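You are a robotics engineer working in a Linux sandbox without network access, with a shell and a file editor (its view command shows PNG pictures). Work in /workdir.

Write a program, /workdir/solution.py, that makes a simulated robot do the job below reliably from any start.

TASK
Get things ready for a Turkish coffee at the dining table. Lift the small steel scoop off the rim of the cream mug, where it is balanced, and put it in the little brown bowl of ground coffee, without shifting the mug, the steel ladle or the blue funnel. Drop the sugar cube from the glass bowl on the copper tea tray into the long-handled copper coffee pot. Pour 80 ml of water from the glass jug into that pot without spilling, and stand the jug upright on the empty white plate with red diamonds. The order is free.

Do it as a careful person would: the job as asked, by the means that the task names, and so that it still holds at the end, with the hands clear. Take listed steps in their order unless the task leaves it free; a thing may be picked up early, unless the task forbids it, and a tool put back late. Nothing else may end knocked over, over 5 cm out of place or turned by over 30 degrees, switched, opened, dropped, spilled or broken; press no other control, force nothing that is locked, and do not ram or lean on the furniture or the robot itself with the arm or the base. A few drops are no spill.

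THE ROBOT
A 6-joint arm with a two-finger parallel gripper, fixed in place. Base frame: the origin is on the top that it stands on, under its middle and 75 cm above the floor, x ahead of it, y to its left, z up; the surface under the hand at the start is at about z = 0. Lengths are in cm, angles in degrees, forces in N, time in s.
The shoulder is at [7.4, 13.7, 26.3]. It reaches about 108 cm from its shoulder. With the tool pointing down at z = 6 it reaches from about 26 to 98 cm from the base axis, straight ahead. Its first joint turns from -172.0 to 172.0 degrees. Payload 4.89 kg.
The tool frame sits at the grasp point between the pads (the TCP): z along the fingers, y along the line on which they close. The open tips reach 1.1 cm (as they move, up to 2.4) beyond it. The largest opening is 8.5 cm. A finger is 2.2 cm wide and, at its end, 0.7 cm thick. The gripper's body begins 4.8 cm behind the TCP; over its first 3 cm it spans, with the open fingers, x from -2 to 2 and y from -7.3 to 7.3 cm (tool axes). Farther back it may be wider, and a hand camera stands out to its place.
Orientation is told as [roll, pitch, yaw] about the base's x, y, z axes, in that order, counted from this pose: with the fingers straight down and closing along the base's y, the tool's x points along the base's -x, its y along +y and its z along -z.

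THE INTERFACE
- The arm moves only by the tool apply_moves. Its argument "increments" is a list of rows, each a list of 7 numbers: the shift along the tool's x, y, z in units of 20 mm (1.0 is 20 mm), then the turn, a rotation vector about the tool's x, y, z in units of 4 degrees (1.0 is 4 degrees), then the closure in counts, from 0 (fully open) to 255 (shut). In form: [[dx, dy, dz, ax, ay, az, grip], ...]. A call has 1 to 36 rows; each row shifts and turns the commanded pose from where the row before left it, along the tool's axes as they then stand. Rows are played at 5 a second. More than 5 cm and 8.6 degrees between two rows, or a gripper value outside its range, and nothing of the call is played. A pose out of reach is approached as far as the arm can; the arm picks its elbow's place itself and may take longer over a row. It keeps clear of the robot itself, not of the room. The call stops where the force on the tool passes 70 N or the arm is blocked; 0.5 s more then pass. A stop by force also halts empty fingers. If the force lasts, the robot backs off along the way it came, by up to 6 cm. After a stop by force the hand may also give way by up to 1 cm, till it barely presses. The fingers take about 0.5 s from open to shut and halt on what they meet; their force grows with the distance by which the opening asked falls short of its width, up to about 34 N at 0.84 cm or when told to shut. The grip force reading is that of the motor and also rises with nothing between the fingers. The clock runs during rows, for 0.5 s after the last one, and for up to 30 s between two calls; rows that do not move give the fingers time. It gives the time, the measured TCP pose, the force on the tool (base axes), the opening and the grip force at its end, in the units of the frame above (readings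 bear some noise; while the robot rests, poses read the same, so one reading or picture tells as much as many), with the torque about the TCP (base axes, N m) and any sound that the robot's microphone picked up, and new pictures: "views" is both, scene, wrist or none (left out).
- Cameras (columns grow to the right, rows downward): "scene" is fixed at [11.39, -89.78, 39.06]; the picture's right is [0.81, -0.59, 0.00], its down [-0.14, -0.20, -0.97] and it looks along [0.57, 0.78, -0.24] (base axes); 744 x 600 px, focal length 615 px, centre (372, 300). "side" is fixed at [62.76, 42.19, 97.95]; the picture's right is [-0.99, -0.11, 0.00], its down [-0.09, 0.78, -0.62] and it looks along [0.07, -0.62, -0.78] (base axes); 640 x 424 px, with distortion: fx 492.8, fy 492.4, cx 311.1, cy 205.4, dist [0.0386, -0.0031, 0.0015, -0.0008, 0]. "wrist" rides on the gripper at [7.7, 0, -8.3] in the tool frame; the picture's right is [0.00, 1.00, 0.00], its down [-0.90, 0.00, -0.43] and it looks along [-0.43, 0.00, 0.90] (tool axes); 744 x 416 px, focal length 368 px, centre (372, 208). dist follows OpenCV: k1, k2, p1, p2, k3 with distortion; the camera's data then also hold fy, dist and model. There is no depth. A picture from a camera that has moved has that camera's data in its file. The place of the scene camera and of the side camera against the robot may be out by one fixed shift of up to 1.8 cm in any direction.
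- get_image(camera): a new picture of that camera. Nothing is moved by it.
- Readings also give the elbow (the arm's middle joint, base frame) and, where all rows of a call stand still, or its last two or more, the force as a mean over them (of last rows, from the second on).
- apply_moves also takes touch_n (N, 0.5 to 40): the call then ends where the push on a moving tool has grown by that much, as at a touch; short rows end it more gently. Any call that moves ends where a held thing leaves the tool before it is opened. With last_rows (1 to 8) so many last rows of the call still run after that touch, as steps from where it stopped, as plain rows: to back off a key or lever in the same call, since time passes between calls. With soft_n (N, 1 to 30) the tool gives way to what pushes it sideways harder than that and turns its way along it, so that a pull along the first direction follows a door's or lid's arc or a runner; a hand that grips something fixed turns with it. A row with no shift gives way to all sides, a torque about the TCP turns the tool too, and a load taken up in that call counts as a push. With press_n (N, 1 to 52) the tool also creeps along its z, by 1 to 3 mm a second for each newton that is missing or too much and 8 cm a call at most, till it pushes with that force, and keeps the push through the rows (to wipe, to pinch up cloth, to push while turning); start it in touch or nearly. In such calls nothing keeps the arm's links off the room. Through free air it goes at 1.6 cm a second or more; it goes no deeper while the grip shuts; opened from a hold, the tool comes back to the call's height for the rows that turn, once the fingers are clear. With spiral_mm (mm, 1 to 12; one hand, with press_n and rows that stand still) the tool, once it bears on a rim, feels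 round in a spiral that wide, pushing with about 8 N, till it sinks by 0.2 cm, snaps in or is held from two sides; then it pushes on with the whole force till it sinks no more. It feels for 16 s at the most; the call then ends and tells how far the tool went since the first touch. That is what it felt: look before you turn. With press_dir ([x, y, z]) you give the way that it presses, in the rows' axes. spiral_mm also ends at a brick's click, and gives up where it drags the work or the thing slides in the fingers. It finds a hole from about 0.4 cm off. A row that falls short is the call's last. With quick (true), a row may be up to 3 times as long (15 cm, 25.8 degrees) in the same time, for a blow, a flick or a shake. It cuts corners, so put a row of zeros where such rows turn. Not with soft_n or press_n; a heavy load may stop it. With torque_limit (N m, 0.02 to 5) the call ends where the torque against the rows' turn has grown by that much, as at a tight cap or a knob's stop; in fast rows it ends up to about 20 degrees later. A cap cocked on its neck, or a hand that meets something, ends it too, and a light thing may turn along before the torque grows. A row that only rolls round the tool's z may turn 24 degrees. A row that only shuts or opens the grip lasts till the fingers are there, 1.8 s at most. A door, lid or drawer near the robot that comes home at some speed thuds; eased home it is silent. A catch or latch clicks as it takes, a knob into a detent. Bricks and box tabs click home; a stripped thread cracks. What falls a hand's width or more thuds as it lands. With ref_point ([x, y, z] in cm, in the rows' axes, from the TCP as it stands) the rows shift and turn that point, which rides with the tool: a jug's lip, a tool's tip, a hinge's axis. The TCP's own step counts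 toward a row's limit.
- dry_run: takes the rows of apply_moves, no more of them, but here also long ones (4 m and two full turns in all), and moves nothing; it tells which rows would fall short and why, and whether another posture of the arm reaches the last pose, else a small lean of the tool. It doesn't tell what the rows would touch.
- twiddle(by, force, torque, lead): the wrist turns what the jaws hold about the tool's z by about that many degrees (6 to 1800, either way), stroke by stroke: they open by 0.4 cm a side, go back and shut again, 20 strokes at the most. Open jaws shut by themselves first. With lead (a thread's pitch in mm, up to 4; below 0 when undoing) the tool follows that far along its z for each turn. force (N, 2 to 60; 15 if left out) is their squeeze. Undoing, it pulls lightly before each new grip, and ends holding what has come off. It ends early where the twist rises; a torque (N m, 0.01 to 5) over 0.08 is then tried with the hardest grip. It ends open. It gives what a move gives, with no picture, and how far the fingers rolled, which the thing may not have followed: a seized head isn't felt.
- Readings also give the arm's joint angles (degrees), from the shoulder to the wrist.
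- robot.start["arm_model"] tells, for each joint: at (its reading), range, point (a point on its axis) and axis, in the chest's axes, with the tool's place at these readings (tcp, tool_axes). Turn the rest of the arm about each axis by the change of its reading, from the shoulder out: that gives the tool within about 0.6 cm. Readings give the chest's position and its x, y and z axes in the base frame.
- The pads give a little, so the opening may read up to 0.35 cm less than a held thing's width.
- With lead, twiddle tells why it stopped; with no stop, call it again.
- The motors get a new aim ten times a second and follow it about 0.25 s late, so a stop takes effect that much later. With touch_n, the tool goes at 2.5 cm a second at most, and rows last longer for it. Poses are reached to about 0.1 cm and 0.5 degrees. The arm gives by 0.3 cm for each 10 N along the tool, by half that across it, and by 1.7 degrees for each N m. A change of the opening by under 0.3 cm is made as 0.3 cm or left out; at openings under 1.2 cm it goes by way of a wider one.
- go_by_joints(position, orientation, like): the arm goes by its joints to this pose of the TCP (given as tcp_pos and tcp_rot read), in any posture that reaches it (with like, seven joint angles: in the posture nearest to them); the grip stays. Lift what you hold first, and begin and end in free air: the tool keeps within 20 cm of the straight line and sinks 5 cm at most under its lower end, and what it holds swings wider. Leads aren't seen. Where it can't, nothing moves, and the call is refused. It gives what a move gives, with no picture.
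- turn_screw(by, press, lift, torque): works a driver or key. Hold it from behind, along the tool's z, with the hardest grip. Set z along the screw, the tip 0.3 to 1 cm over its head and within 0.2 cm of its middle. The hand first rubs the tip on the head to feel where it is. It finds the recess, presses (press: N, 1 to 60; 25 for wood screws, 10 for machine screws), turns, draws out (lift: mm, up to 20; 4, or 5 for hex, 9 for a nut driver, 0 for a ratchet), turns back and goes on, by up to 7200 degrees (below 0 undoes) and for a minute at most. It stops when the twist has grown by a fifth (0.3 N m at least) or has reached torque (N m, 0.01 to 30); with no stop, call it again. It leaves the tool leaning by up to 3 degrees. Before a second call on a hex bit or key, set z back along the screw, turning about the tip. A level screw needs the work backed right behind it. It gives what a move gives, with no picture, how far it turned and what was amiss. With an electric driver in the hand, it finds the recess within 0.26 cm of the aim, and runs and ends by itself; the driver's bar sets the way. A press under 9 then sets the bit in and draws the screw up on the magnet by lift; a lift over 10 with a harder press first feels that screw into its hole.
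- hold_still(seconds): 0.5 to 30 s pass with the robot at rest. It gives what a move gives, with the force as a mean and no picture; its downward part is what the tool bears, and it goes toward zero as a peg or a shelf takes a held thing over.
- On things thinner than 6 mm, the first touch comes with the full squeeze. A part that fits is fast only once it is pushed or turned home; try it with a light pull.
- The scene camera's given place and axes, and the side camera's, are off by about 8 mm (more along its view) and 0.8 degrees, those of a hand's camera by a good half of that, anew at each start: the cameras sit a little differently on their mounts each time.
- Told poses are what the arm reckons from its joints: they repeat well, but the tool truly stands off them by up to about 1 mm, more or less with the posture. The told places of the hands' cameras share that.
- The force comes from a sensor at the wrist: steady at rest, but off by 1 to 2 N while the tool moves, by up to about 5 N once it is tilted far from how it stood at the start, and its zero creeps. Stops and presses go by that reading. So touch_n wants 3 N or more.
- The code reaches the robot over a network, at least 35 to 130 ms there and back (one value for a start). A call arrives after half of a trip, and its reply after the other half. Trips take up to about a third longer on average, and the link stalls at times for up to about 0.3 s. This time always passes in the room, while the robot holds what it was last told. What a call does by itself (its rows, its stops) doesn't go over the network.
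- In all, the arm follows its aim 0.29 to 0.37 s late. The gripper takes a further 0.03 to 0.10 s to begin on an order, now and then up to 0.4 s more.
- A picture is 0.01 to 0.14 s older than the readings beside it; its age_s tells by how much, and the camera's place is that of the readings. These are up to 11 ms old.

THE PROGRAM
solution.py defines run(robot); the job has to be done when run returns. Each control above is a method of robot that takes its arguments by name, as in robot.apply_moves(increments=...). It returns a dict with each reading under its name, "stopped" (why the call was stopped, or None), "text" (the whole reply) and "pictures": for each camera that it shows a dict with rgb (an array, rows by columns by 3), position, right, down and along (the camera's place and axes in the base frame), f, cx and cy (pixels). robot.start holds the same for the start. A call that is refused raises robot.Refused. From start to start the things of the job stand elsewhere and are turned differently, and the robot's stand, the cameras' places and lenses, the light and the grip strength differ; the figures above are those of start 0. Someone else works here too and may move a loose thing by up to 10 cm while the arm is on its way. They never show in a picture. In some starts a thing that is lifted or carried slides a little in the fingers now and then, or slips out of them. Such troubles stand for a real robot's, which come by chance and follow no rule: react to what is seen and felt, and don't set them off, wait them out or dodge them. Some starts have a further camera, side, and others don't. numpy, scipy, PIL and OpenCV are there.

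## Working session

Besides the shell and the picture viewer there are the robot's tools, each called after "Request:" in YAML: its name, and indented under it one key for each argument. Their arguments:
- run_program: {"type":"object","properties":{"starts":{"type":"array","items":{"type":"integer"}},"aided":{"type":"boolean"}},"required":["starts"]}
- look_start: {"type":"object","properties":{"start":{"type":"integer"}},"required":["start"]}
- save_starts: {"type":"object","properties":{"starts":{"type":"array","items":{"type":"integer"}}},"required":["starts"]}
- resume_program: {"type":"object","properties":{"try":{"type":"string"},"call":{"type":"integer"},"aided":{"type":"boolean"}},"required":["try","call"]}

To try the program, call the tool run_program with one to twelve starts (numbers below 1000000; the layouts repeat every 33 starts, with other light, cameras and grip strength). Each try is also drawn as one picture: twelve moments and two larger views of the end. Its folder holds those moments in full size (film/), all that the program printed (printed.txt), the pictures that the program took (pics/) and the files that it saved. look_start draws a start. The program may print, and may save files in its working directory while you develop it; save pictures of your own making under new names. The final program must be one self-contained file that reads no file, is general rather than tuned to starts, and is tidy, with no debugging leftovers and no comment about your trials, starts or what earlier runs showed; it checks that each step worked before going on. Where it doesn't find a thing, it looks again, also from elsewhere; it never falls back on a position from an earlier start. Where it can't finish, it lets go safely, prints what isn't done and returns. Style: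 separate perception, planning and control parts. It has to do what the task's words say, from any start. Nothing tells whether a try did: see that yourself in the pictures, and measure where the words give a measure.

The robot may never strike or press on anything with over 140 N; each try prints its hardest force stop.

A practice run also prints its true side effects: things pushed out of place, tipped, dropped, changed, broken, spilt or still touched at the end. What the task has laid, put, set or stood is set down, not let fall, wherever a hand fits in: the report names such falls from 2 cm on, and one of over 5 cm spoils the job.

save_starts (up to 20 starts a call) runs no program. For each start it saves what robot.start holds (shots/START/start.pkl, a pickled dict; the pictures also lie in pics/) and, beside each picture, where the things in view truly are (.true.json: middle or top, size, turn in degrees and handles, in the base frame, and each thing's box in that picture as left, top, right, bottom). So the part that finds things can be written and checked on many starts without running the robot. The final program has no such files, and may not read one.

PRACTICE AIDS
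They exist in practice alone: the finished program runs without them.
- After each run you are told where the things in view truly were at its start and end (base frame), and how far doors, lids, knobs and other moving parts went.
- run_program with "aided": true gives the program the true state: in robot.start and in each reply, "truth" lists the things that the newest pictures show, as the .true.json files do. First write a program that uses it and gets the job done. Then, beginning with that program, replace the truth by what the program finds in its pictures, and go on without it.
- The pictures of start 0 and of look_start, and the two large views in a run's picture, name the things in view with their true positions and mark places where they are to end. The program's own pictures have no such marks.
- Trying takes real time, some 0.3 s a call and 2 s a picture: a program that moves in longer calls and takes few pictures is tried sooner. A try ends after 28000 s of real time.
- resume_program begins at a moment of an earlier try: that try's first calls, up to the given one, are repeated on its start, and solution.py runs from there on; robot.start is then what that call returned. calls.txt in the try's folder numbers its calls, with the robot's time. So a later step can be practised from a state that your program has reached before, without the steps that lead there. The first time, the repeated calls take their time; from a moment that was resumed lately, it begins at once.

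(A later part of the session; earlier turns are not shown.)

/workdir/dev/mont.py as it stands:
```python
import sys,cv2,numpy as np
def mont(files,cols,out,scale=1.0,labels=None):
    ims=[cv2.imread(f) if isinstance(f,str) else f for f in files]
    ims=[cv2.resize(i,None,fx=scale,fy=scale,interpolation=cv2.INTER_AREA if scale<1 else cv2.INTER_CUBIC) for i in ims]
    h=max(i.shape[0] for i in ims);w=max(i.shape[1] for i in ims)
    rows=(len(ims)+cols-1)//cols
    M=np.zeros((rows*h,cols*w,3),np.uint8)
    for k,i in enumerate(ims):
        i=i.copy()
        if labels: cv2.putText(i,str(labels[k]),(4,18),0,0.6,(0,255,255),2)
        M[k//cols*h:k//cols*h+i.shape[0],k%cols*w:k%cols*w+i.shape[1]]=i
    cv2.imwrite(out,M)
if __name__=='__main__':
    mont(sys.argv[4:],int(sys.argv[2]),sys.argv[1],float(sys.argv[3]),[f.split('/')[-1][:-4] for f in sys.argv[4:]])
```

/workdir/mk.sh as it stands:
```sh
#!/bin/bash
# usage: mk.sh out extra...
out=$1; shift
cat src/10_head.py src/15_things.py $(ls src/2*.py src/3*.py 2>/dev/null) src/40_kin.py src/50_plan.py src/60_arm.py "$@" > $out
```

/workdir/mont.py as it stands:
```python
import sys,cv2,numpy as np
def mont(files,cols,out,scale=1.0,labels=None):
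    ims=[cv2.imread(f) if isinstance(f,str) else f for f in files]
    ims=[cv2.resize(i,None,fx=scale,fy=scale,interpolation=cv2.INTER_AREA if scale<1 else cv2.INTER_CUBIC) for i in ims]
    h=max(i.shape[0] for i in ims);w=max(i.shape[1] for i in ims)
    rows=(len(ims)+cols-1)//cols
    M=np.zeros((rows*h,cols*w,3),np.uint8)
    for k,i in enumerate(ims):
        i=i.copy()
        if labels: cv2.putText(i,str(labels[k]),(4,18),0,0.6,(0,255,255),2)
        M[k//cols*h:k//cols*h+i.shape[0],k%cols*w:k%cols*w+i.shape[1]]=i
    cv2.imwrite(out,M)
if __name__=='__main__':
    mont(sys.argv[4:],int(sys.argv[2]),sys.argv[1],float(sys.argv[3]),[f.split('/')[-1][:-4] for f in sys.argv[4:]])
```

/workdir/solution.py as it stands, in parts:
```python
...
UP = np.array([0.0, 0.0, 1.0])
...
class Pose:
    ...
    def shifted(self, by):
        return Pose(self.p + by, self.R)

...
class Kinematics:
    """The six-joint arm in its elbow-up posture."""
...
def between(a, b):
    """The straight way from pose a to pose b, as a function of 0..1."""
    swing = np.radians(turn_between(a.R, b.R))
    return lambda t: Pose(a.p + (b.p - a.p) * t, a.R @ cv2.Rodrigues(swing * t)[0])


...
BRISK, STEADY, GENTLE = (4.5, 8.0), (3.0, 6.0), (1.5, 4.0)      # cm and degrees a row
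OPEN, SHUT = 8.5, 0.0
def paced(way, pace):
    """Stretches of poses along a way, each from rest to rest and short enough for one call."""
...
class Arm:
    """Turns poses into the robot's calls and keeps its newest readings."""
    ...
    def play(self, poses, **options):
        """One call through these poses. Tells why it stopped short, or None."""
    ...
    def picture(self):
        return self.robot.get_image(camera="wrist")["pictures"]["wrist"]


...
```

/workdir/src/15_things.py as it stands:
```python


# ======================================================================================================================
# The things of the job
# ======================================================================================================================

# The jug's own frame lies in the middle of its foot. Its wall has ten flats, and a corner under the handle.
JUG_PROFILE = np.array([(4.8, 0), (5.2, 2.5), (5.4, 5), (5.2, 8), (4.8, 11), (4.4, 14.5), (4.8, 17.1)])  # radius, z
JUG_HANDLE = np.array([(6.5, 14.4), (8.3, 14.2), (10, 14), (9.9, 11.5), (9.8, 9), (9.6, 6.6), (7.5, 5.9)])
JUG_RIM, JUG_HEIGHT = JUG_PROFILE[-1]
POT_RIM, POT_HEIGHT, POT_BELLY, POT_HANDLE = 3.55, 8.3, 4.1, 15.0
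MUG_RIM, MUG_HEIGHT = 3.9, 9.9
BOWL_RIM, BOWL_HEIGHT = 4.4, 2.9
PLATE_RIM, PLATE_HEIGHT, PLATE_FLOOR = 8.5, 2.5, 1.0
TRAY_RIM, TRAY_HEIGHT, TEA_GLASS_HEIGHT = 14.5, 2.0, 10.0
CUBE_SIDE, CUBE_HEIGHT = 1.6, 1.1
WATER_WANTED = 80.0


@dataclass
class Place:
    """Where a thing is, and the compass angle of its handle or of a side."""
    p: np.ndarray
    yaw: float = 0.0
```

View /workdir/runs/010_start0/film.png

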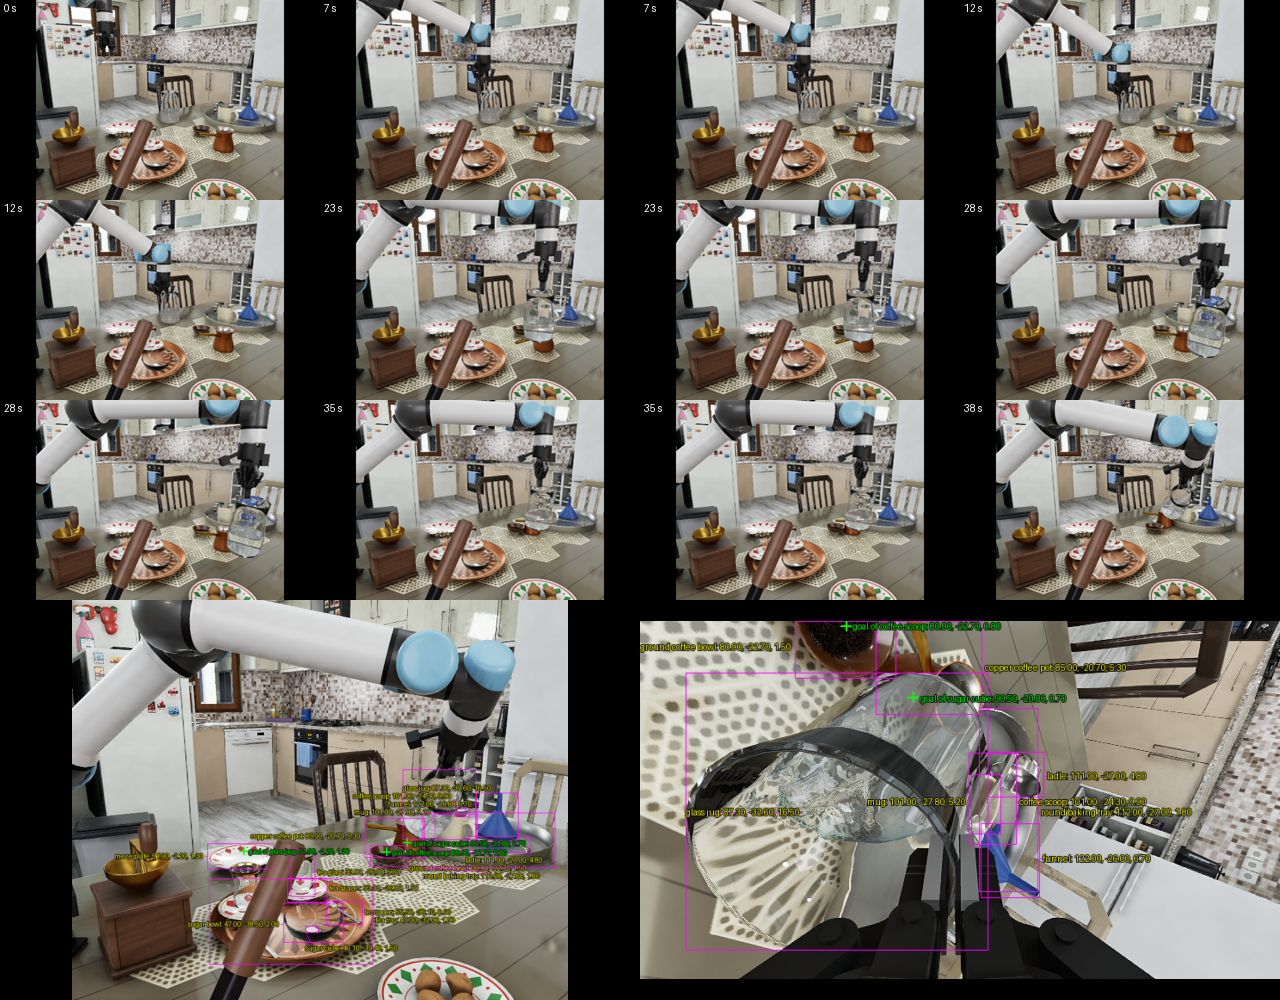

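View /workdir/runs/010_start5/film.png

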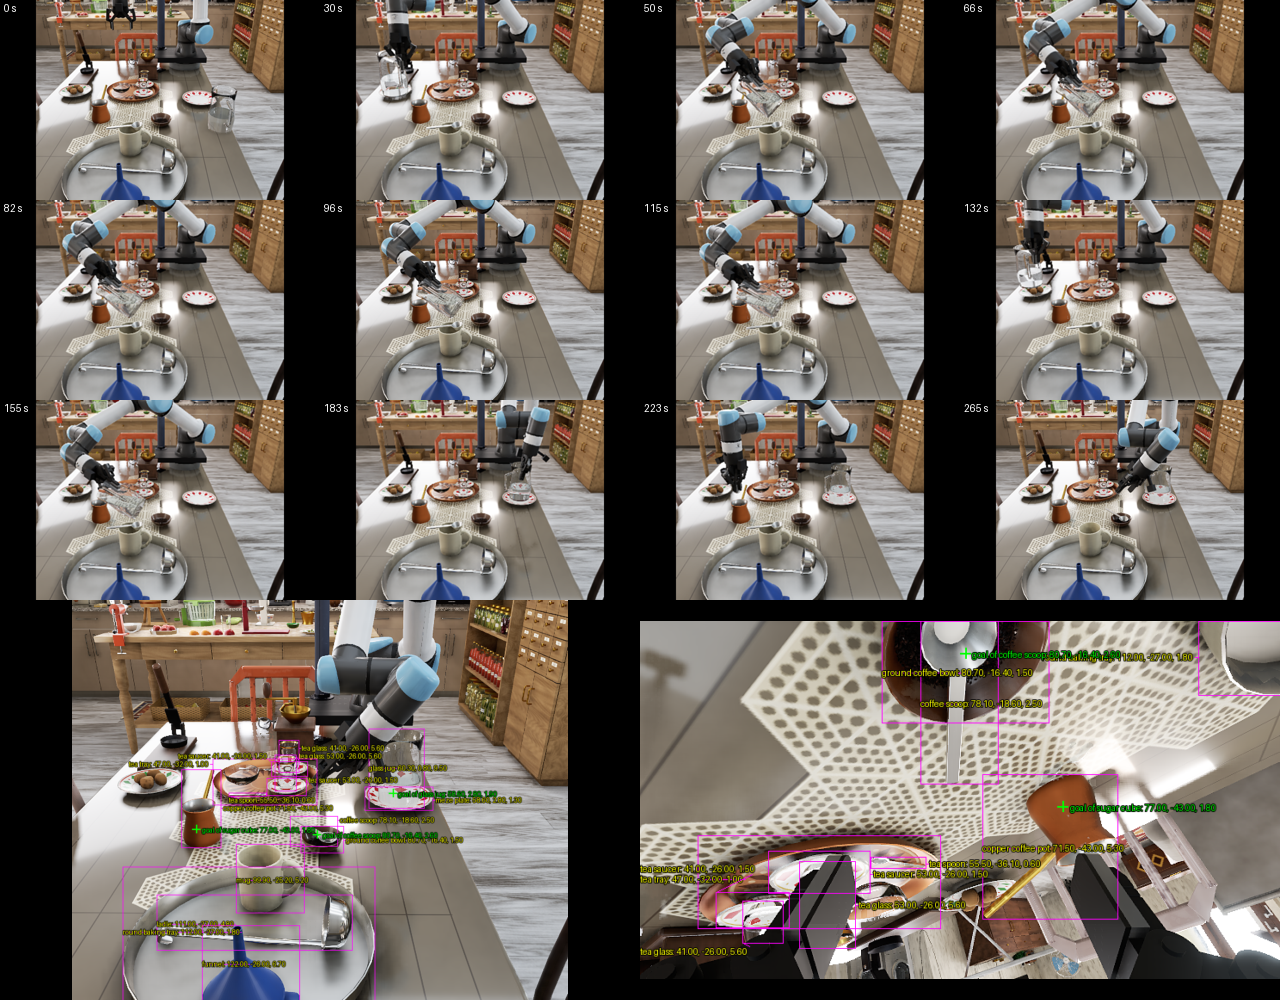

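```bash
cd /workdir; cut -c1-250 runs/010_start0/calls.txt; ls runs/010_start0/pics runs/010_start5/pics | grep png | tr '\n' ' '
```

```text
1 4.8 s apply_moves
2 6.6 s apply_moves
3 12.3 s apply_moves
4 14.0 s apply_moves
5 16.7 s apply_moves
6 16.8 s get_image
7 22.9 s apply_moves
8 24.4 s hold_still
9 24.4 s get_image
10 26.8 s apply_moves
11 28.4 s hold_still
12 28.4 s get_image
13 30.0 s apply_moves
14 31.5 s hold_still
15 31.6 s get_image
16 35.3 s apply_moves
17 38.4 s apply_moves
000_scene.png 000_side.png 000_wrist.png 008_wrist.png 012_wrist.png 016_wrist.png 019_wrist.png 000_scene.png 000_side.png 000_wrist.png 008_wrist.png 012_wrist.png 015_wrist.png 019_wrist.png 080_scene.png 081_side.png 096_scene.png 097_side.png 105_scene.png 106_side.png 111_wrist.png 114_wrist.png 118_wrist.png 144_wrist.png 147_wrist.png 151_wrist.png 153_wrist.png 162_wrist.png 164_wrist.png 170_wrist.png 175_wrist.png 178_wrist.png 183_wrist.png 187_wrist.png 190_wrist.png 192_wrist.png 194_wrist.png 197_wrist.png 200_wrist.png 208_wrist.png 210_wrist.png 213_wrist.png 
```

```bash
cd /workdir && python3 mont.py v/a.png 2 1.0 runs/010_start0/pics/{008,012,016,019}_wrist.png runs/010_start5/pics/{008,019}_wrist.png; python3 mont.py v/b.png 3 0.8 runs/010_start0/film/0[3-9]*.png; ls runs/010_start0/film
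```

```text
00_0s.png
01_7s.png
02_7s.png
03_12s.png
04_12s.png
05_23s.png
06_23s.png
07_28s.png
08_28s.png
09_35s.png
10_35s.png
11_38s.png
```

View /workdir/v/a.png

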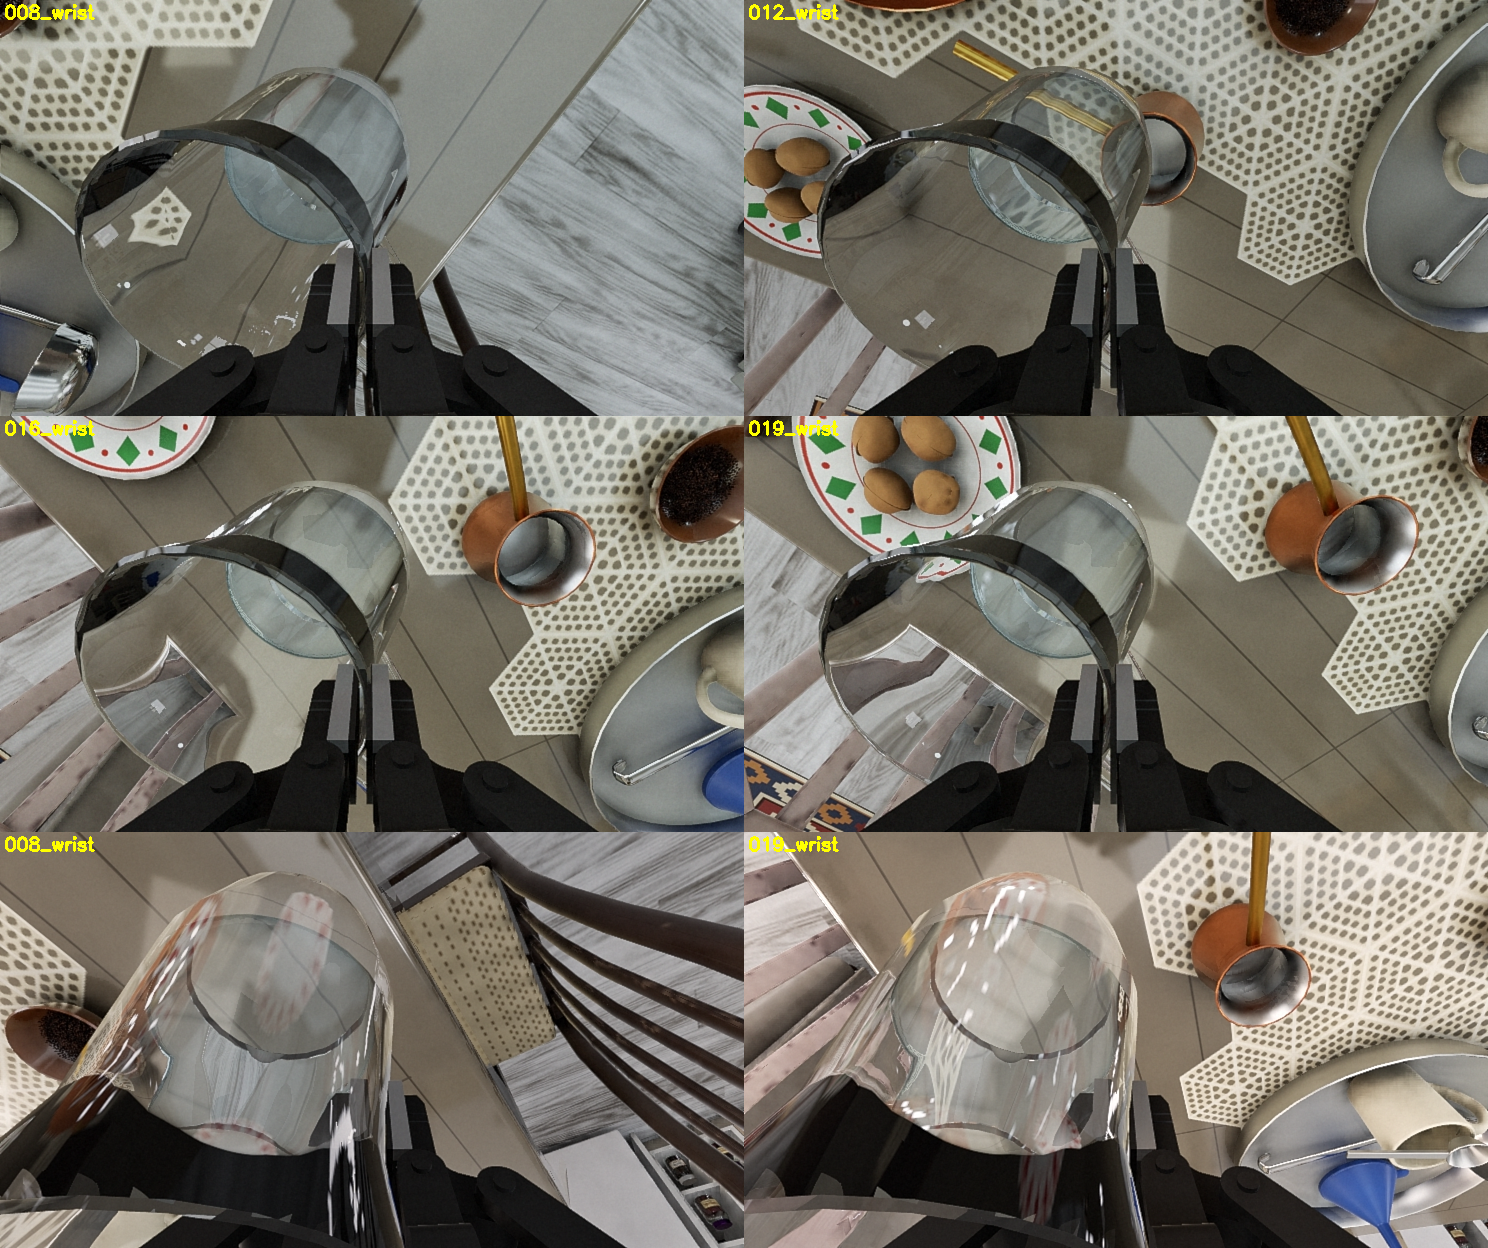

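```bash
cd /workdir && cat > dev/e8.py <<'EOF'


def run(robot):
    kin = Kinematics(pickle_start(robot)); a = Arm(robot, kin); a.opening = SHUT
    def tr(name):
        t = [x for x in robot.get_image(camera='side')['truth'] if x['name'] == name]
        return [v for k, v in t[0].items() if k in ('centre', 'yaw', 'tilt', 'foot_top_z')] if t else None
    print(a.reading['text'][:600]); print(tr('glass jug'))
    for ps in paced(between(a.aim, a.aim.shifted(9 * UP)), GENTLE):
        for i in range(0, len(ps), 2):
            a.play(ps[i:i + 2]); r = a.reading
            print(r['t'], r['tcp_pos'], r['contact_force'], r['gripper_width'], r['grasp_force'], r['stopped'], tr('glass jug'))
    a.picture()
def pickle_start(robot):
    print(list(robot.start)); return robot.start
EOF
./mk.sh solution.py dev/e8.py; ls runs/009_start0/pics | grep png | tr '\n' ' '; python3 mont.py v/a.png 2 1.0 runs/009_start0/pics/013_wrist.png runs/010_start0/pics/008_wrist.png
```

```text
000_scene.png 000_side.png 000_wrist.png 002_wrist.png 005_wrist.png 007_wrist.png 015_side.png 017_side.png 018_wrist.png 022_side.png 023_wrist.png 028_scene.png 035_side.png 039_scene.png 049_side.png 054_scene.png 085_side.png 089_scene.png 119_side.png 124_scene.png 153_side.png 154_wrist.png 157_side.png 166_side.png 170_side.png 172_wrist.png 174_wrist.png 176_wrist.png 179_wrist.png 181_wrist.png [ WARN:0@0.011] global loadsave.cpp:275 findDecoder imread_('runs/009_start0/pics/013_wrist.png'): can't open/read file: check file path/integrity
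Traceback (most recent call last):
  File "/workdir/mont.py", line 14, in <module>
    mont(sys.argv[4:],int(sys.argv[2]),sys.argv[1],float(sys.argv[3]),[f.split('/')[-1][:-4] for f in sys.argv[4:]])
    ~~~~^^^^^^^^^^^^^^^^^^^^^^^^^^^^^^^^^^^^^^^^^^^^^^^^^^^^^^^^^^^^^^^^^^^^^^^^^^^^^^^^^^^^^^^^^^^^^^^^^^^^^^^^^^^^
  File "/workdir/mont.py", line 4, in mont
    ims=[cv2.resize(i,None,fx=scale,fy=scale,interpolation=cv2.INTER_AREA if scale<1 else cv2.INTER_CUBIC) for i in ims]
         ~~~~~~~~~~^^^^^^^^^^^^^^^^^^^^^^^^^^^^^^^^^^^^^^^^^^^^^^^^^^^^^^^^^^^^^^^^^^^^^^^^^^^^^^^^^^^^^^^
cv2.error: OpenCV(4.12.0) /io/opencv/modules/imgproc/src/resize.cpp:4208: error: (-215:Assertion failed) !ssize.empty() in function 'resize'
```

Request:
resume_program:
  try: "010_start0"
  call: 4
  aided: true

```text
start 0: the program ran to its end; ended at 20 s after 12 calls; force stops 0; side effects: water jug is still touched; picture: runs/011_start0/film.png
truly, at the start (base frame, cm): ladle middle [111.0, -27.0, 4.8], turned 90.0 degrees; funnel middle [122.0, -26.0, 6.7], turned 90.0 degrees; mug middle [101.0, -27.8, 5.2], turned -90.0 degrees; coffee scoop middle [101.0, -24.3, 9.9], turned 90.0 degrees; ground coffee bowl middle [81.3, -27.4, 1.5], turned 71.0 degrees; sugar cube middle [46.1, -39.4, 1.5], turned 4.0 degrees; copper coffee pot middle [71.5, -43.0, 5.3], turned 180.0 degrees; glass jug middle [81.9, -1.9, 8.5], turned 66.0 degrees; meze plate middle [51.9, -2.2, 1.3], turned -111.0 degrees
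truly, at the end (base frame, cm): ladle middle [111.0, -27.0, 4.8], turned 90.0 degrees; funnel middle [122.0, -26.0, 6.7], turned 90.0 degrees; mug middle [101.0, -27.8, 5.2], turned -90.0 degrees; coffee scoop middle [101.0, -24.3, 9.9], turned 90.0 degrees; ground coffee bowl middle [81.3, -27.4, 1.5], turned 71.0 degrees; sugar cube middle [46.1, -39.4, 1.5], turned 4.0 degrees; copper coffee pot middle [71.5, -43.0, 5.3], turned 180.0 degrees; glass jug middle [81.0, -0.7, 12.0], turned 66.0 degrees; meze plate middle [51.9, -2.2, 1.3], turned -111.0 degrees; tea glass middle [53.0, -26.0, 5.6], turned 0.0 degrees; tea saucer middle [53.0, -26.0, 1.5], turned 0.0 degrees
['stopped', 'text', 't', 'tcp_pos', 'tcp_rot', 'contact_force', 'mean force', 'moment', 'gripper_width', 'grasp_force', 'joint angles', 'elbow', "joints allow a turn about the tool's z of", 'chest position', 'chest axes', 'truth', 'pictures', 'arm_model']
t: 14.0
tcp_pos: [78.7, -0.47, 12.81]
tcp_rot: [1.6, 0.0, 30.0]
contact_force: [-0.1, -1.1, 0.8]
mean force: [-0.2, -0.57, 0.92]
moment: [0.37, 0.22, -0.02]
gripper_width: 0.48
grasp_force: 31.9
joint angles: [-11.4, 42.1, 0.0, 79.8, 120.8, 88.8, -41.4]
elbow: [34.08, -4.91, 57.89]
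joints allow a turn about the tool's z of: [210.0, -130.0]
chest position: [-0.01, -0.0, 26.29]
chest axes: [[1.0, 0.0, 0.0], [0.0, 1.0, 0.0], [0.0, 0.0, 1.0]]
[[81.9, -1.9, 8.5], 66.0, 0, [0.0, 17.1]]
15.2 [78.64, -0.44, 13.27] [-0.3, -0.4, -8.6] 0.48 31.5 None [[81.8, -1.8, 9.0], 66.0, 0, [0.5, 17.5]]
16.3 [78.59, -0.42, 15.84] [-0.5, 0.1, -7.5] 0.48 32.4 None [[81.8, -1.8, 11.6], 66.0, 1, [3.0, 20.2]]
17.5 [78.67, -0.41, 18.55] [0.7, -1.7, -0.6] 0.37 30.3 None [[81.3, -1.6, 9.0], 67.0, 4, [-0.2, 18.1]]
18.7 [78.66, -0.34, 20.85] [-0.2, -0.3, -8.0] 0.32 29.6 None [[81.0, -0.7, 11.1], 66.0, 10, [1.1, 21.1]]
19.8 [78.61, -0.32, 21.72] [-0.1, 0.0, -8.0] 0.32 30.4 None [[81.0, -0.7, 12.0], 66.0, 10, [2.0, 22.0]]
```

```bash
cd /workdir && python3 mont.py v/a.png 2 1.0 runs/009_start0/pics/{018,023,154}_wrist.png runs/010_start5/pics/153_wrist.png; python3 - <<'EOF'
import cv2,numpy as np
rows=[]
for fs in (('012','015','019'),('111','114','118'),('144','147','151')):
    r=[]
    for f in fs:
        im=cv2.imread(f'runs/010_start5/pics/{f}_wrist.png')
        import json; c=json.load(open(f'runs/010_start5/pics/{f}_wrist.json'))
        R=np.column_stack([c['right'],c['down'],c['along']]); q=(np.array([77.05,-43,8.3])-c['position'])@R; u,v=q[:2]/q[2]*c['f']+[372,208]
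        im=cv2.getRectSubPix(im,(120,120),(float(u),float(v))); r.append(cv2.resize(im,None,fx=3.5,fy=3.5,interpolation=cv2.INTER_CUBIC))
    rows.append(np.hstack(r))
cv2.imwrite('v/b.png',np.vstack(rows))
EOF
```

```text
(no output)
```

View /workdir/v/a.png

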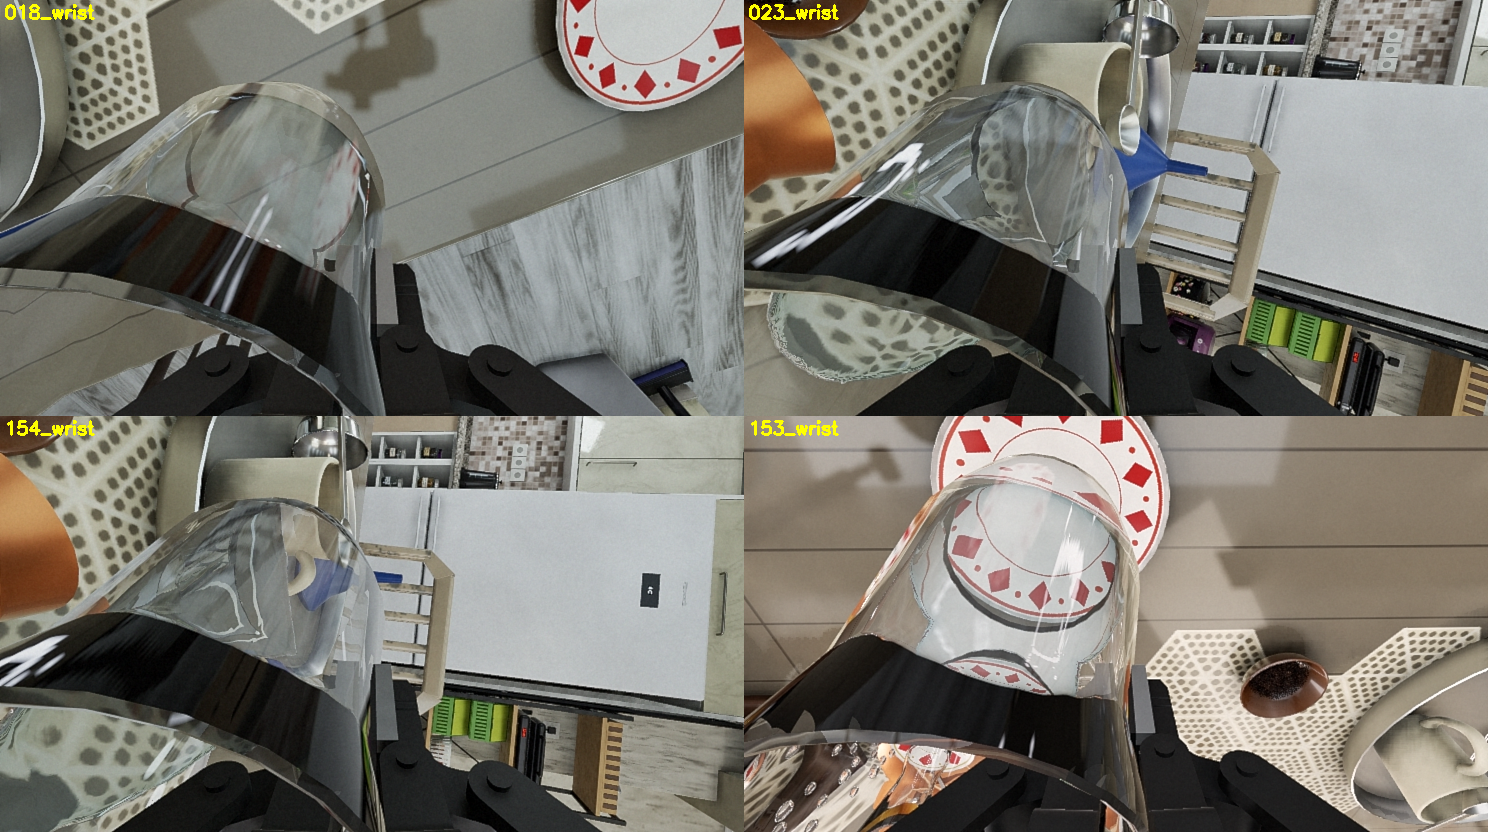

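View /workdir/v/b.png

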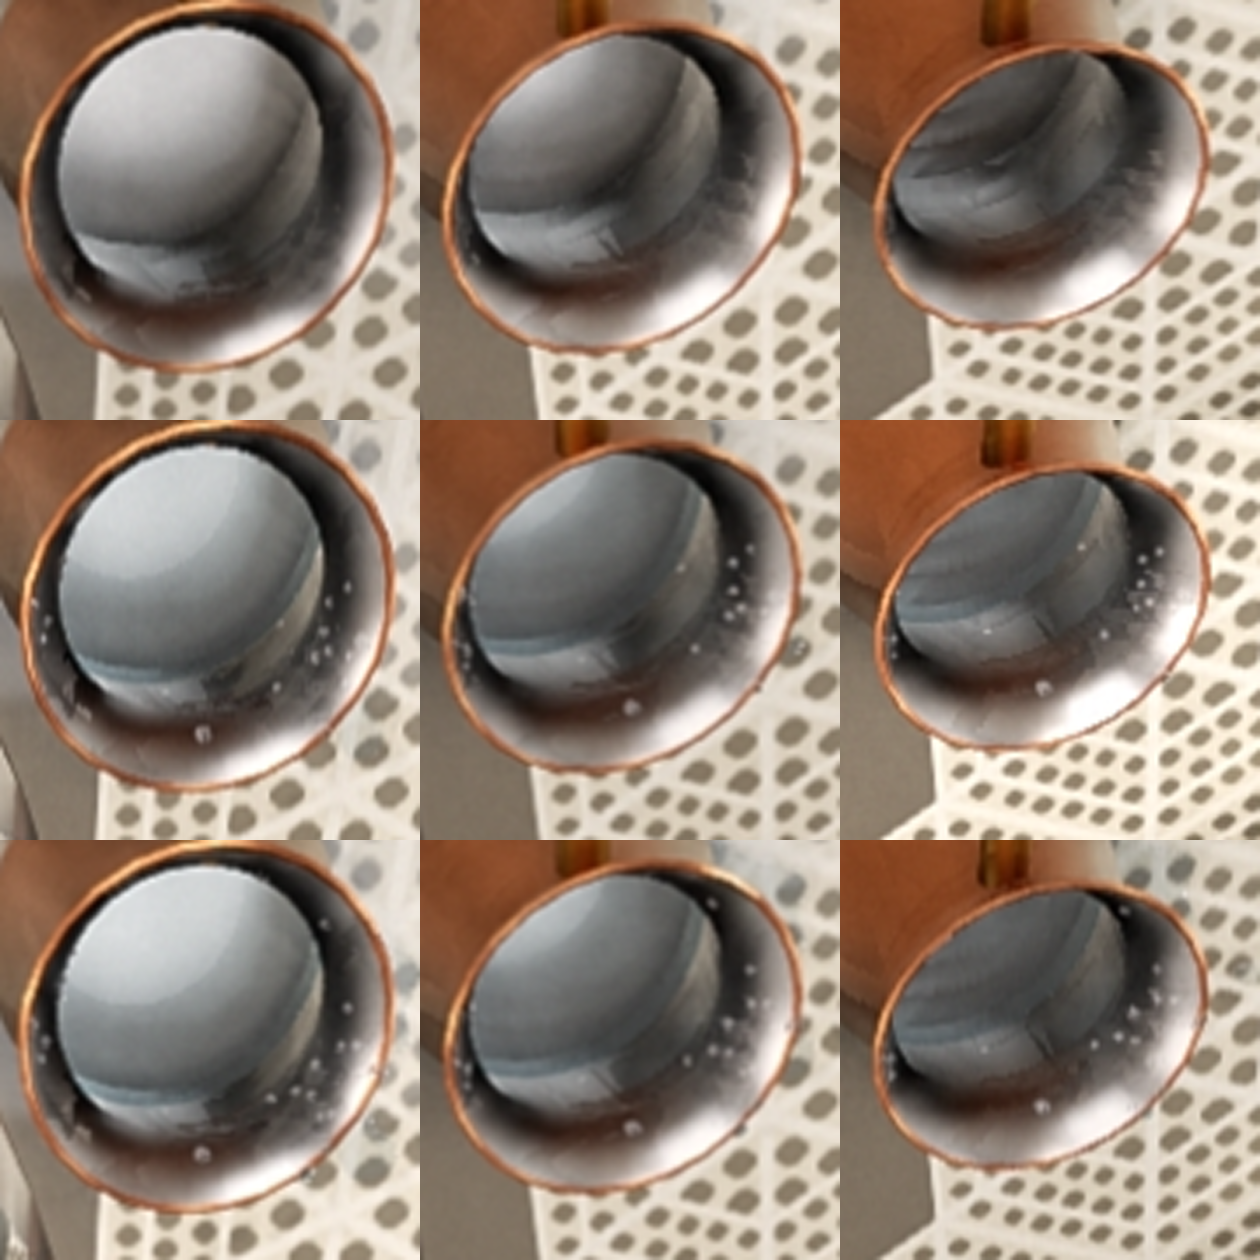

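```bash
cd /workdir && cat > /tmp/t.py <<'EOF'
import cv2,numpy as np,json
def crop(f):
    im=cv2.imread(f'runs/010_start5/pics/{f}_wrist.png'); c=json.load(open(f'runs/010_start5/pics/{f}_wrist.json'))
    R=np.column_stack([c['right'],c['down'],c['along']]); q=(np.array([77.05,-43,8.3])-c['position'])@R; u,v=q[:2]/q[2]*c['f']+[372,208]
    return cv2.getRectSubPix(im,(120,120),(float(u),float(v)),patchType=cv2.CV_32F)
rows=[]
for mode in (0,1):
  r=[]
  for e,f in zip(('012','015','019'),('144','147','151')):
    a,b=crop(e),crop(f)
    L=np.log(cv2.GaussianBlur(b,(0,0),0.6)+5)-np.log(cv2.GaussianBlur(a,(0,0),0.6)+5)
    im=128+(L[...,0]-L[...,2])*700 if mode==0 else 128+L.mean(2)*400
    r.append(cv2.resize(np.clip(im,0,255).astype(np.uint8),None,fx=3.5,fy=3.5,interpolation=cv2.INTER_CUBIC))
  rows.append(np.hstack(r))
cv2.imwrite('v/b.png',np.vstack(rows))
r=[]
for f in ('162','164'):
    im=cv2.imread(f'runs/010_start5/pics/{f}_wrist.png')[83:263,282:462]; r.append(cv2.resize(im,None,fx=3.5,fy=3.5,interpolation=cv2.INTER_CUBIC))
cv2.imwrite('v/b.png',np.vstack([cv2.cvtColor(np.vstack(rows),cv2.COLOR_GRAY2BGR),np.hstack(r)]))
EOF
python3 /tmp/t.py; python3 mont.py v/a.png 3 0.66 runs/010_start5/pics/{170,175,178,183,187,190,192,194,197,200,208,210}_wrist.png
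```

```text
(no output)
```

View /workdir/v/b.png

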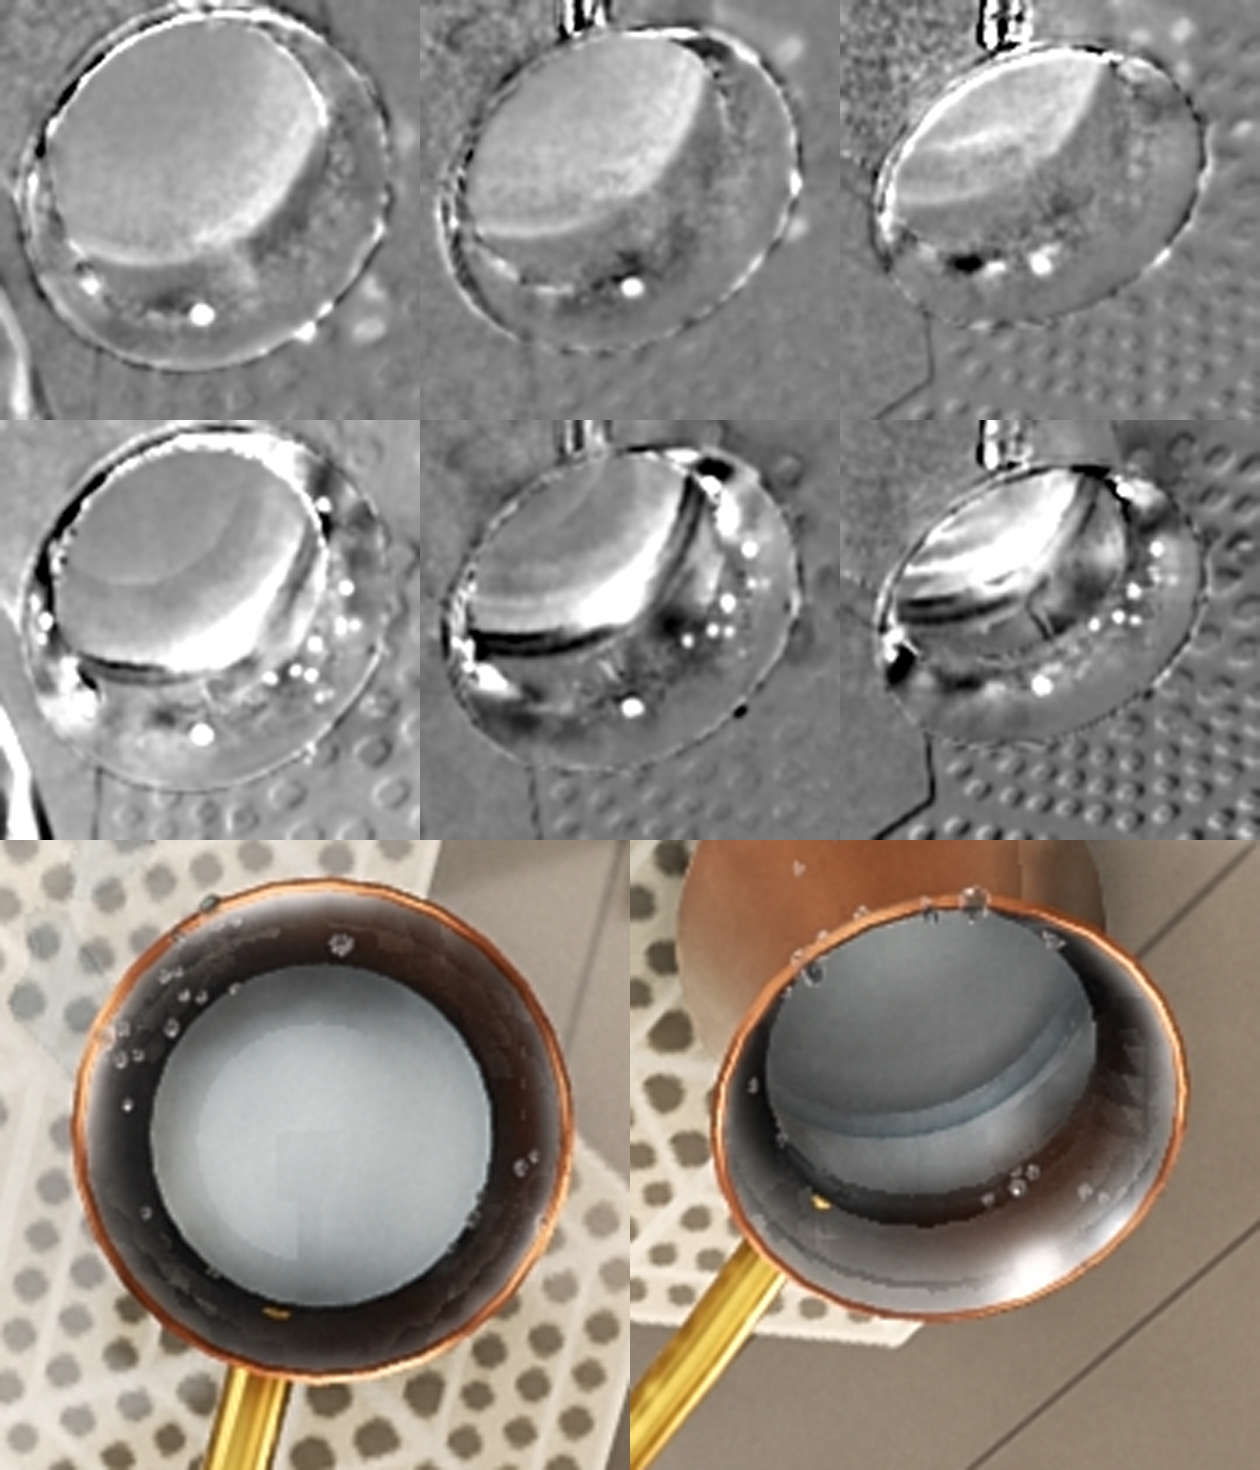

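View /workdir/v/a.png

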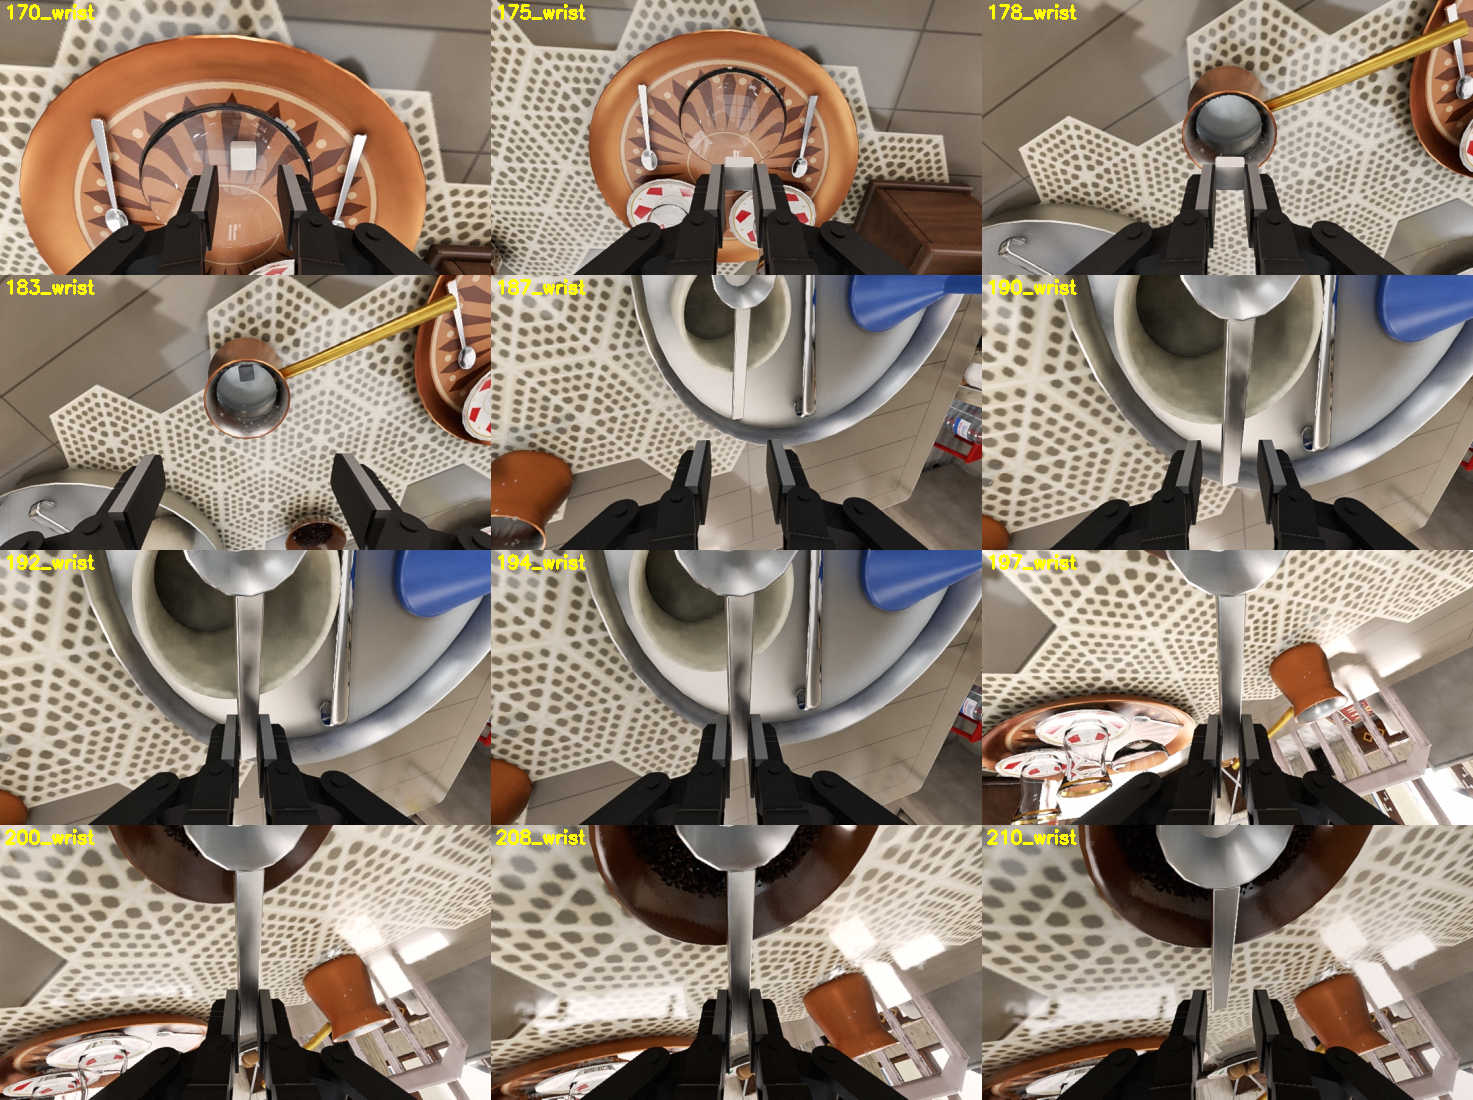

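```bash
cd /workdir && cat > dev/crop.py <<'EOF'
import cv2,numpy as np,json,sys
def proj(c,P):
    R=np.column_stack([c['right'],c['down'],c['along']]); q=(np.array(P,float)-c['position'])@R
    return q[...,:2]/q[...,2:]*c['f']+[c['cx'],c['cy']], q[...,2]
def crop(f,P,size=20,out=420):
    im=cv2.imread(f); c=json.load(open(f[:-3]+'json')); (u,v),d=proj(c,P); n=int(size*c['f']/d)
    im=cv2.resize(cv2.getRectSubPix(im,(n,n),(float(u),float(v))),(out,out),interpolation=cv2.INTER_CUBIC)
    cv2.putText(im,f.split('/')[-1][:-4],(4,16),0,0.5,(0,255,255),1); return im
if __name__=='__main__':
    P=eval(sys.argv[1]); size=float(sys.argv[2]); cols=int(sys.argv[3]); ims=[crop(f,P,size) for f in sys.argv[4:]]
    while len(ims)%cols: ims.append(ims[0]*0)
    cv2.imwrite('v/a.png',np.vstack([np.hstack(ims[i:i+cols]) for i in range(0,len(ims),cols)]))
EOF
python3 dev/crop.py '[77,-43,9]' 20 3 runs/010_start5/pics/{080_scene,096_scene,105_scene,081_side,097_side,106_side}.png
```

```text
(no output)
```

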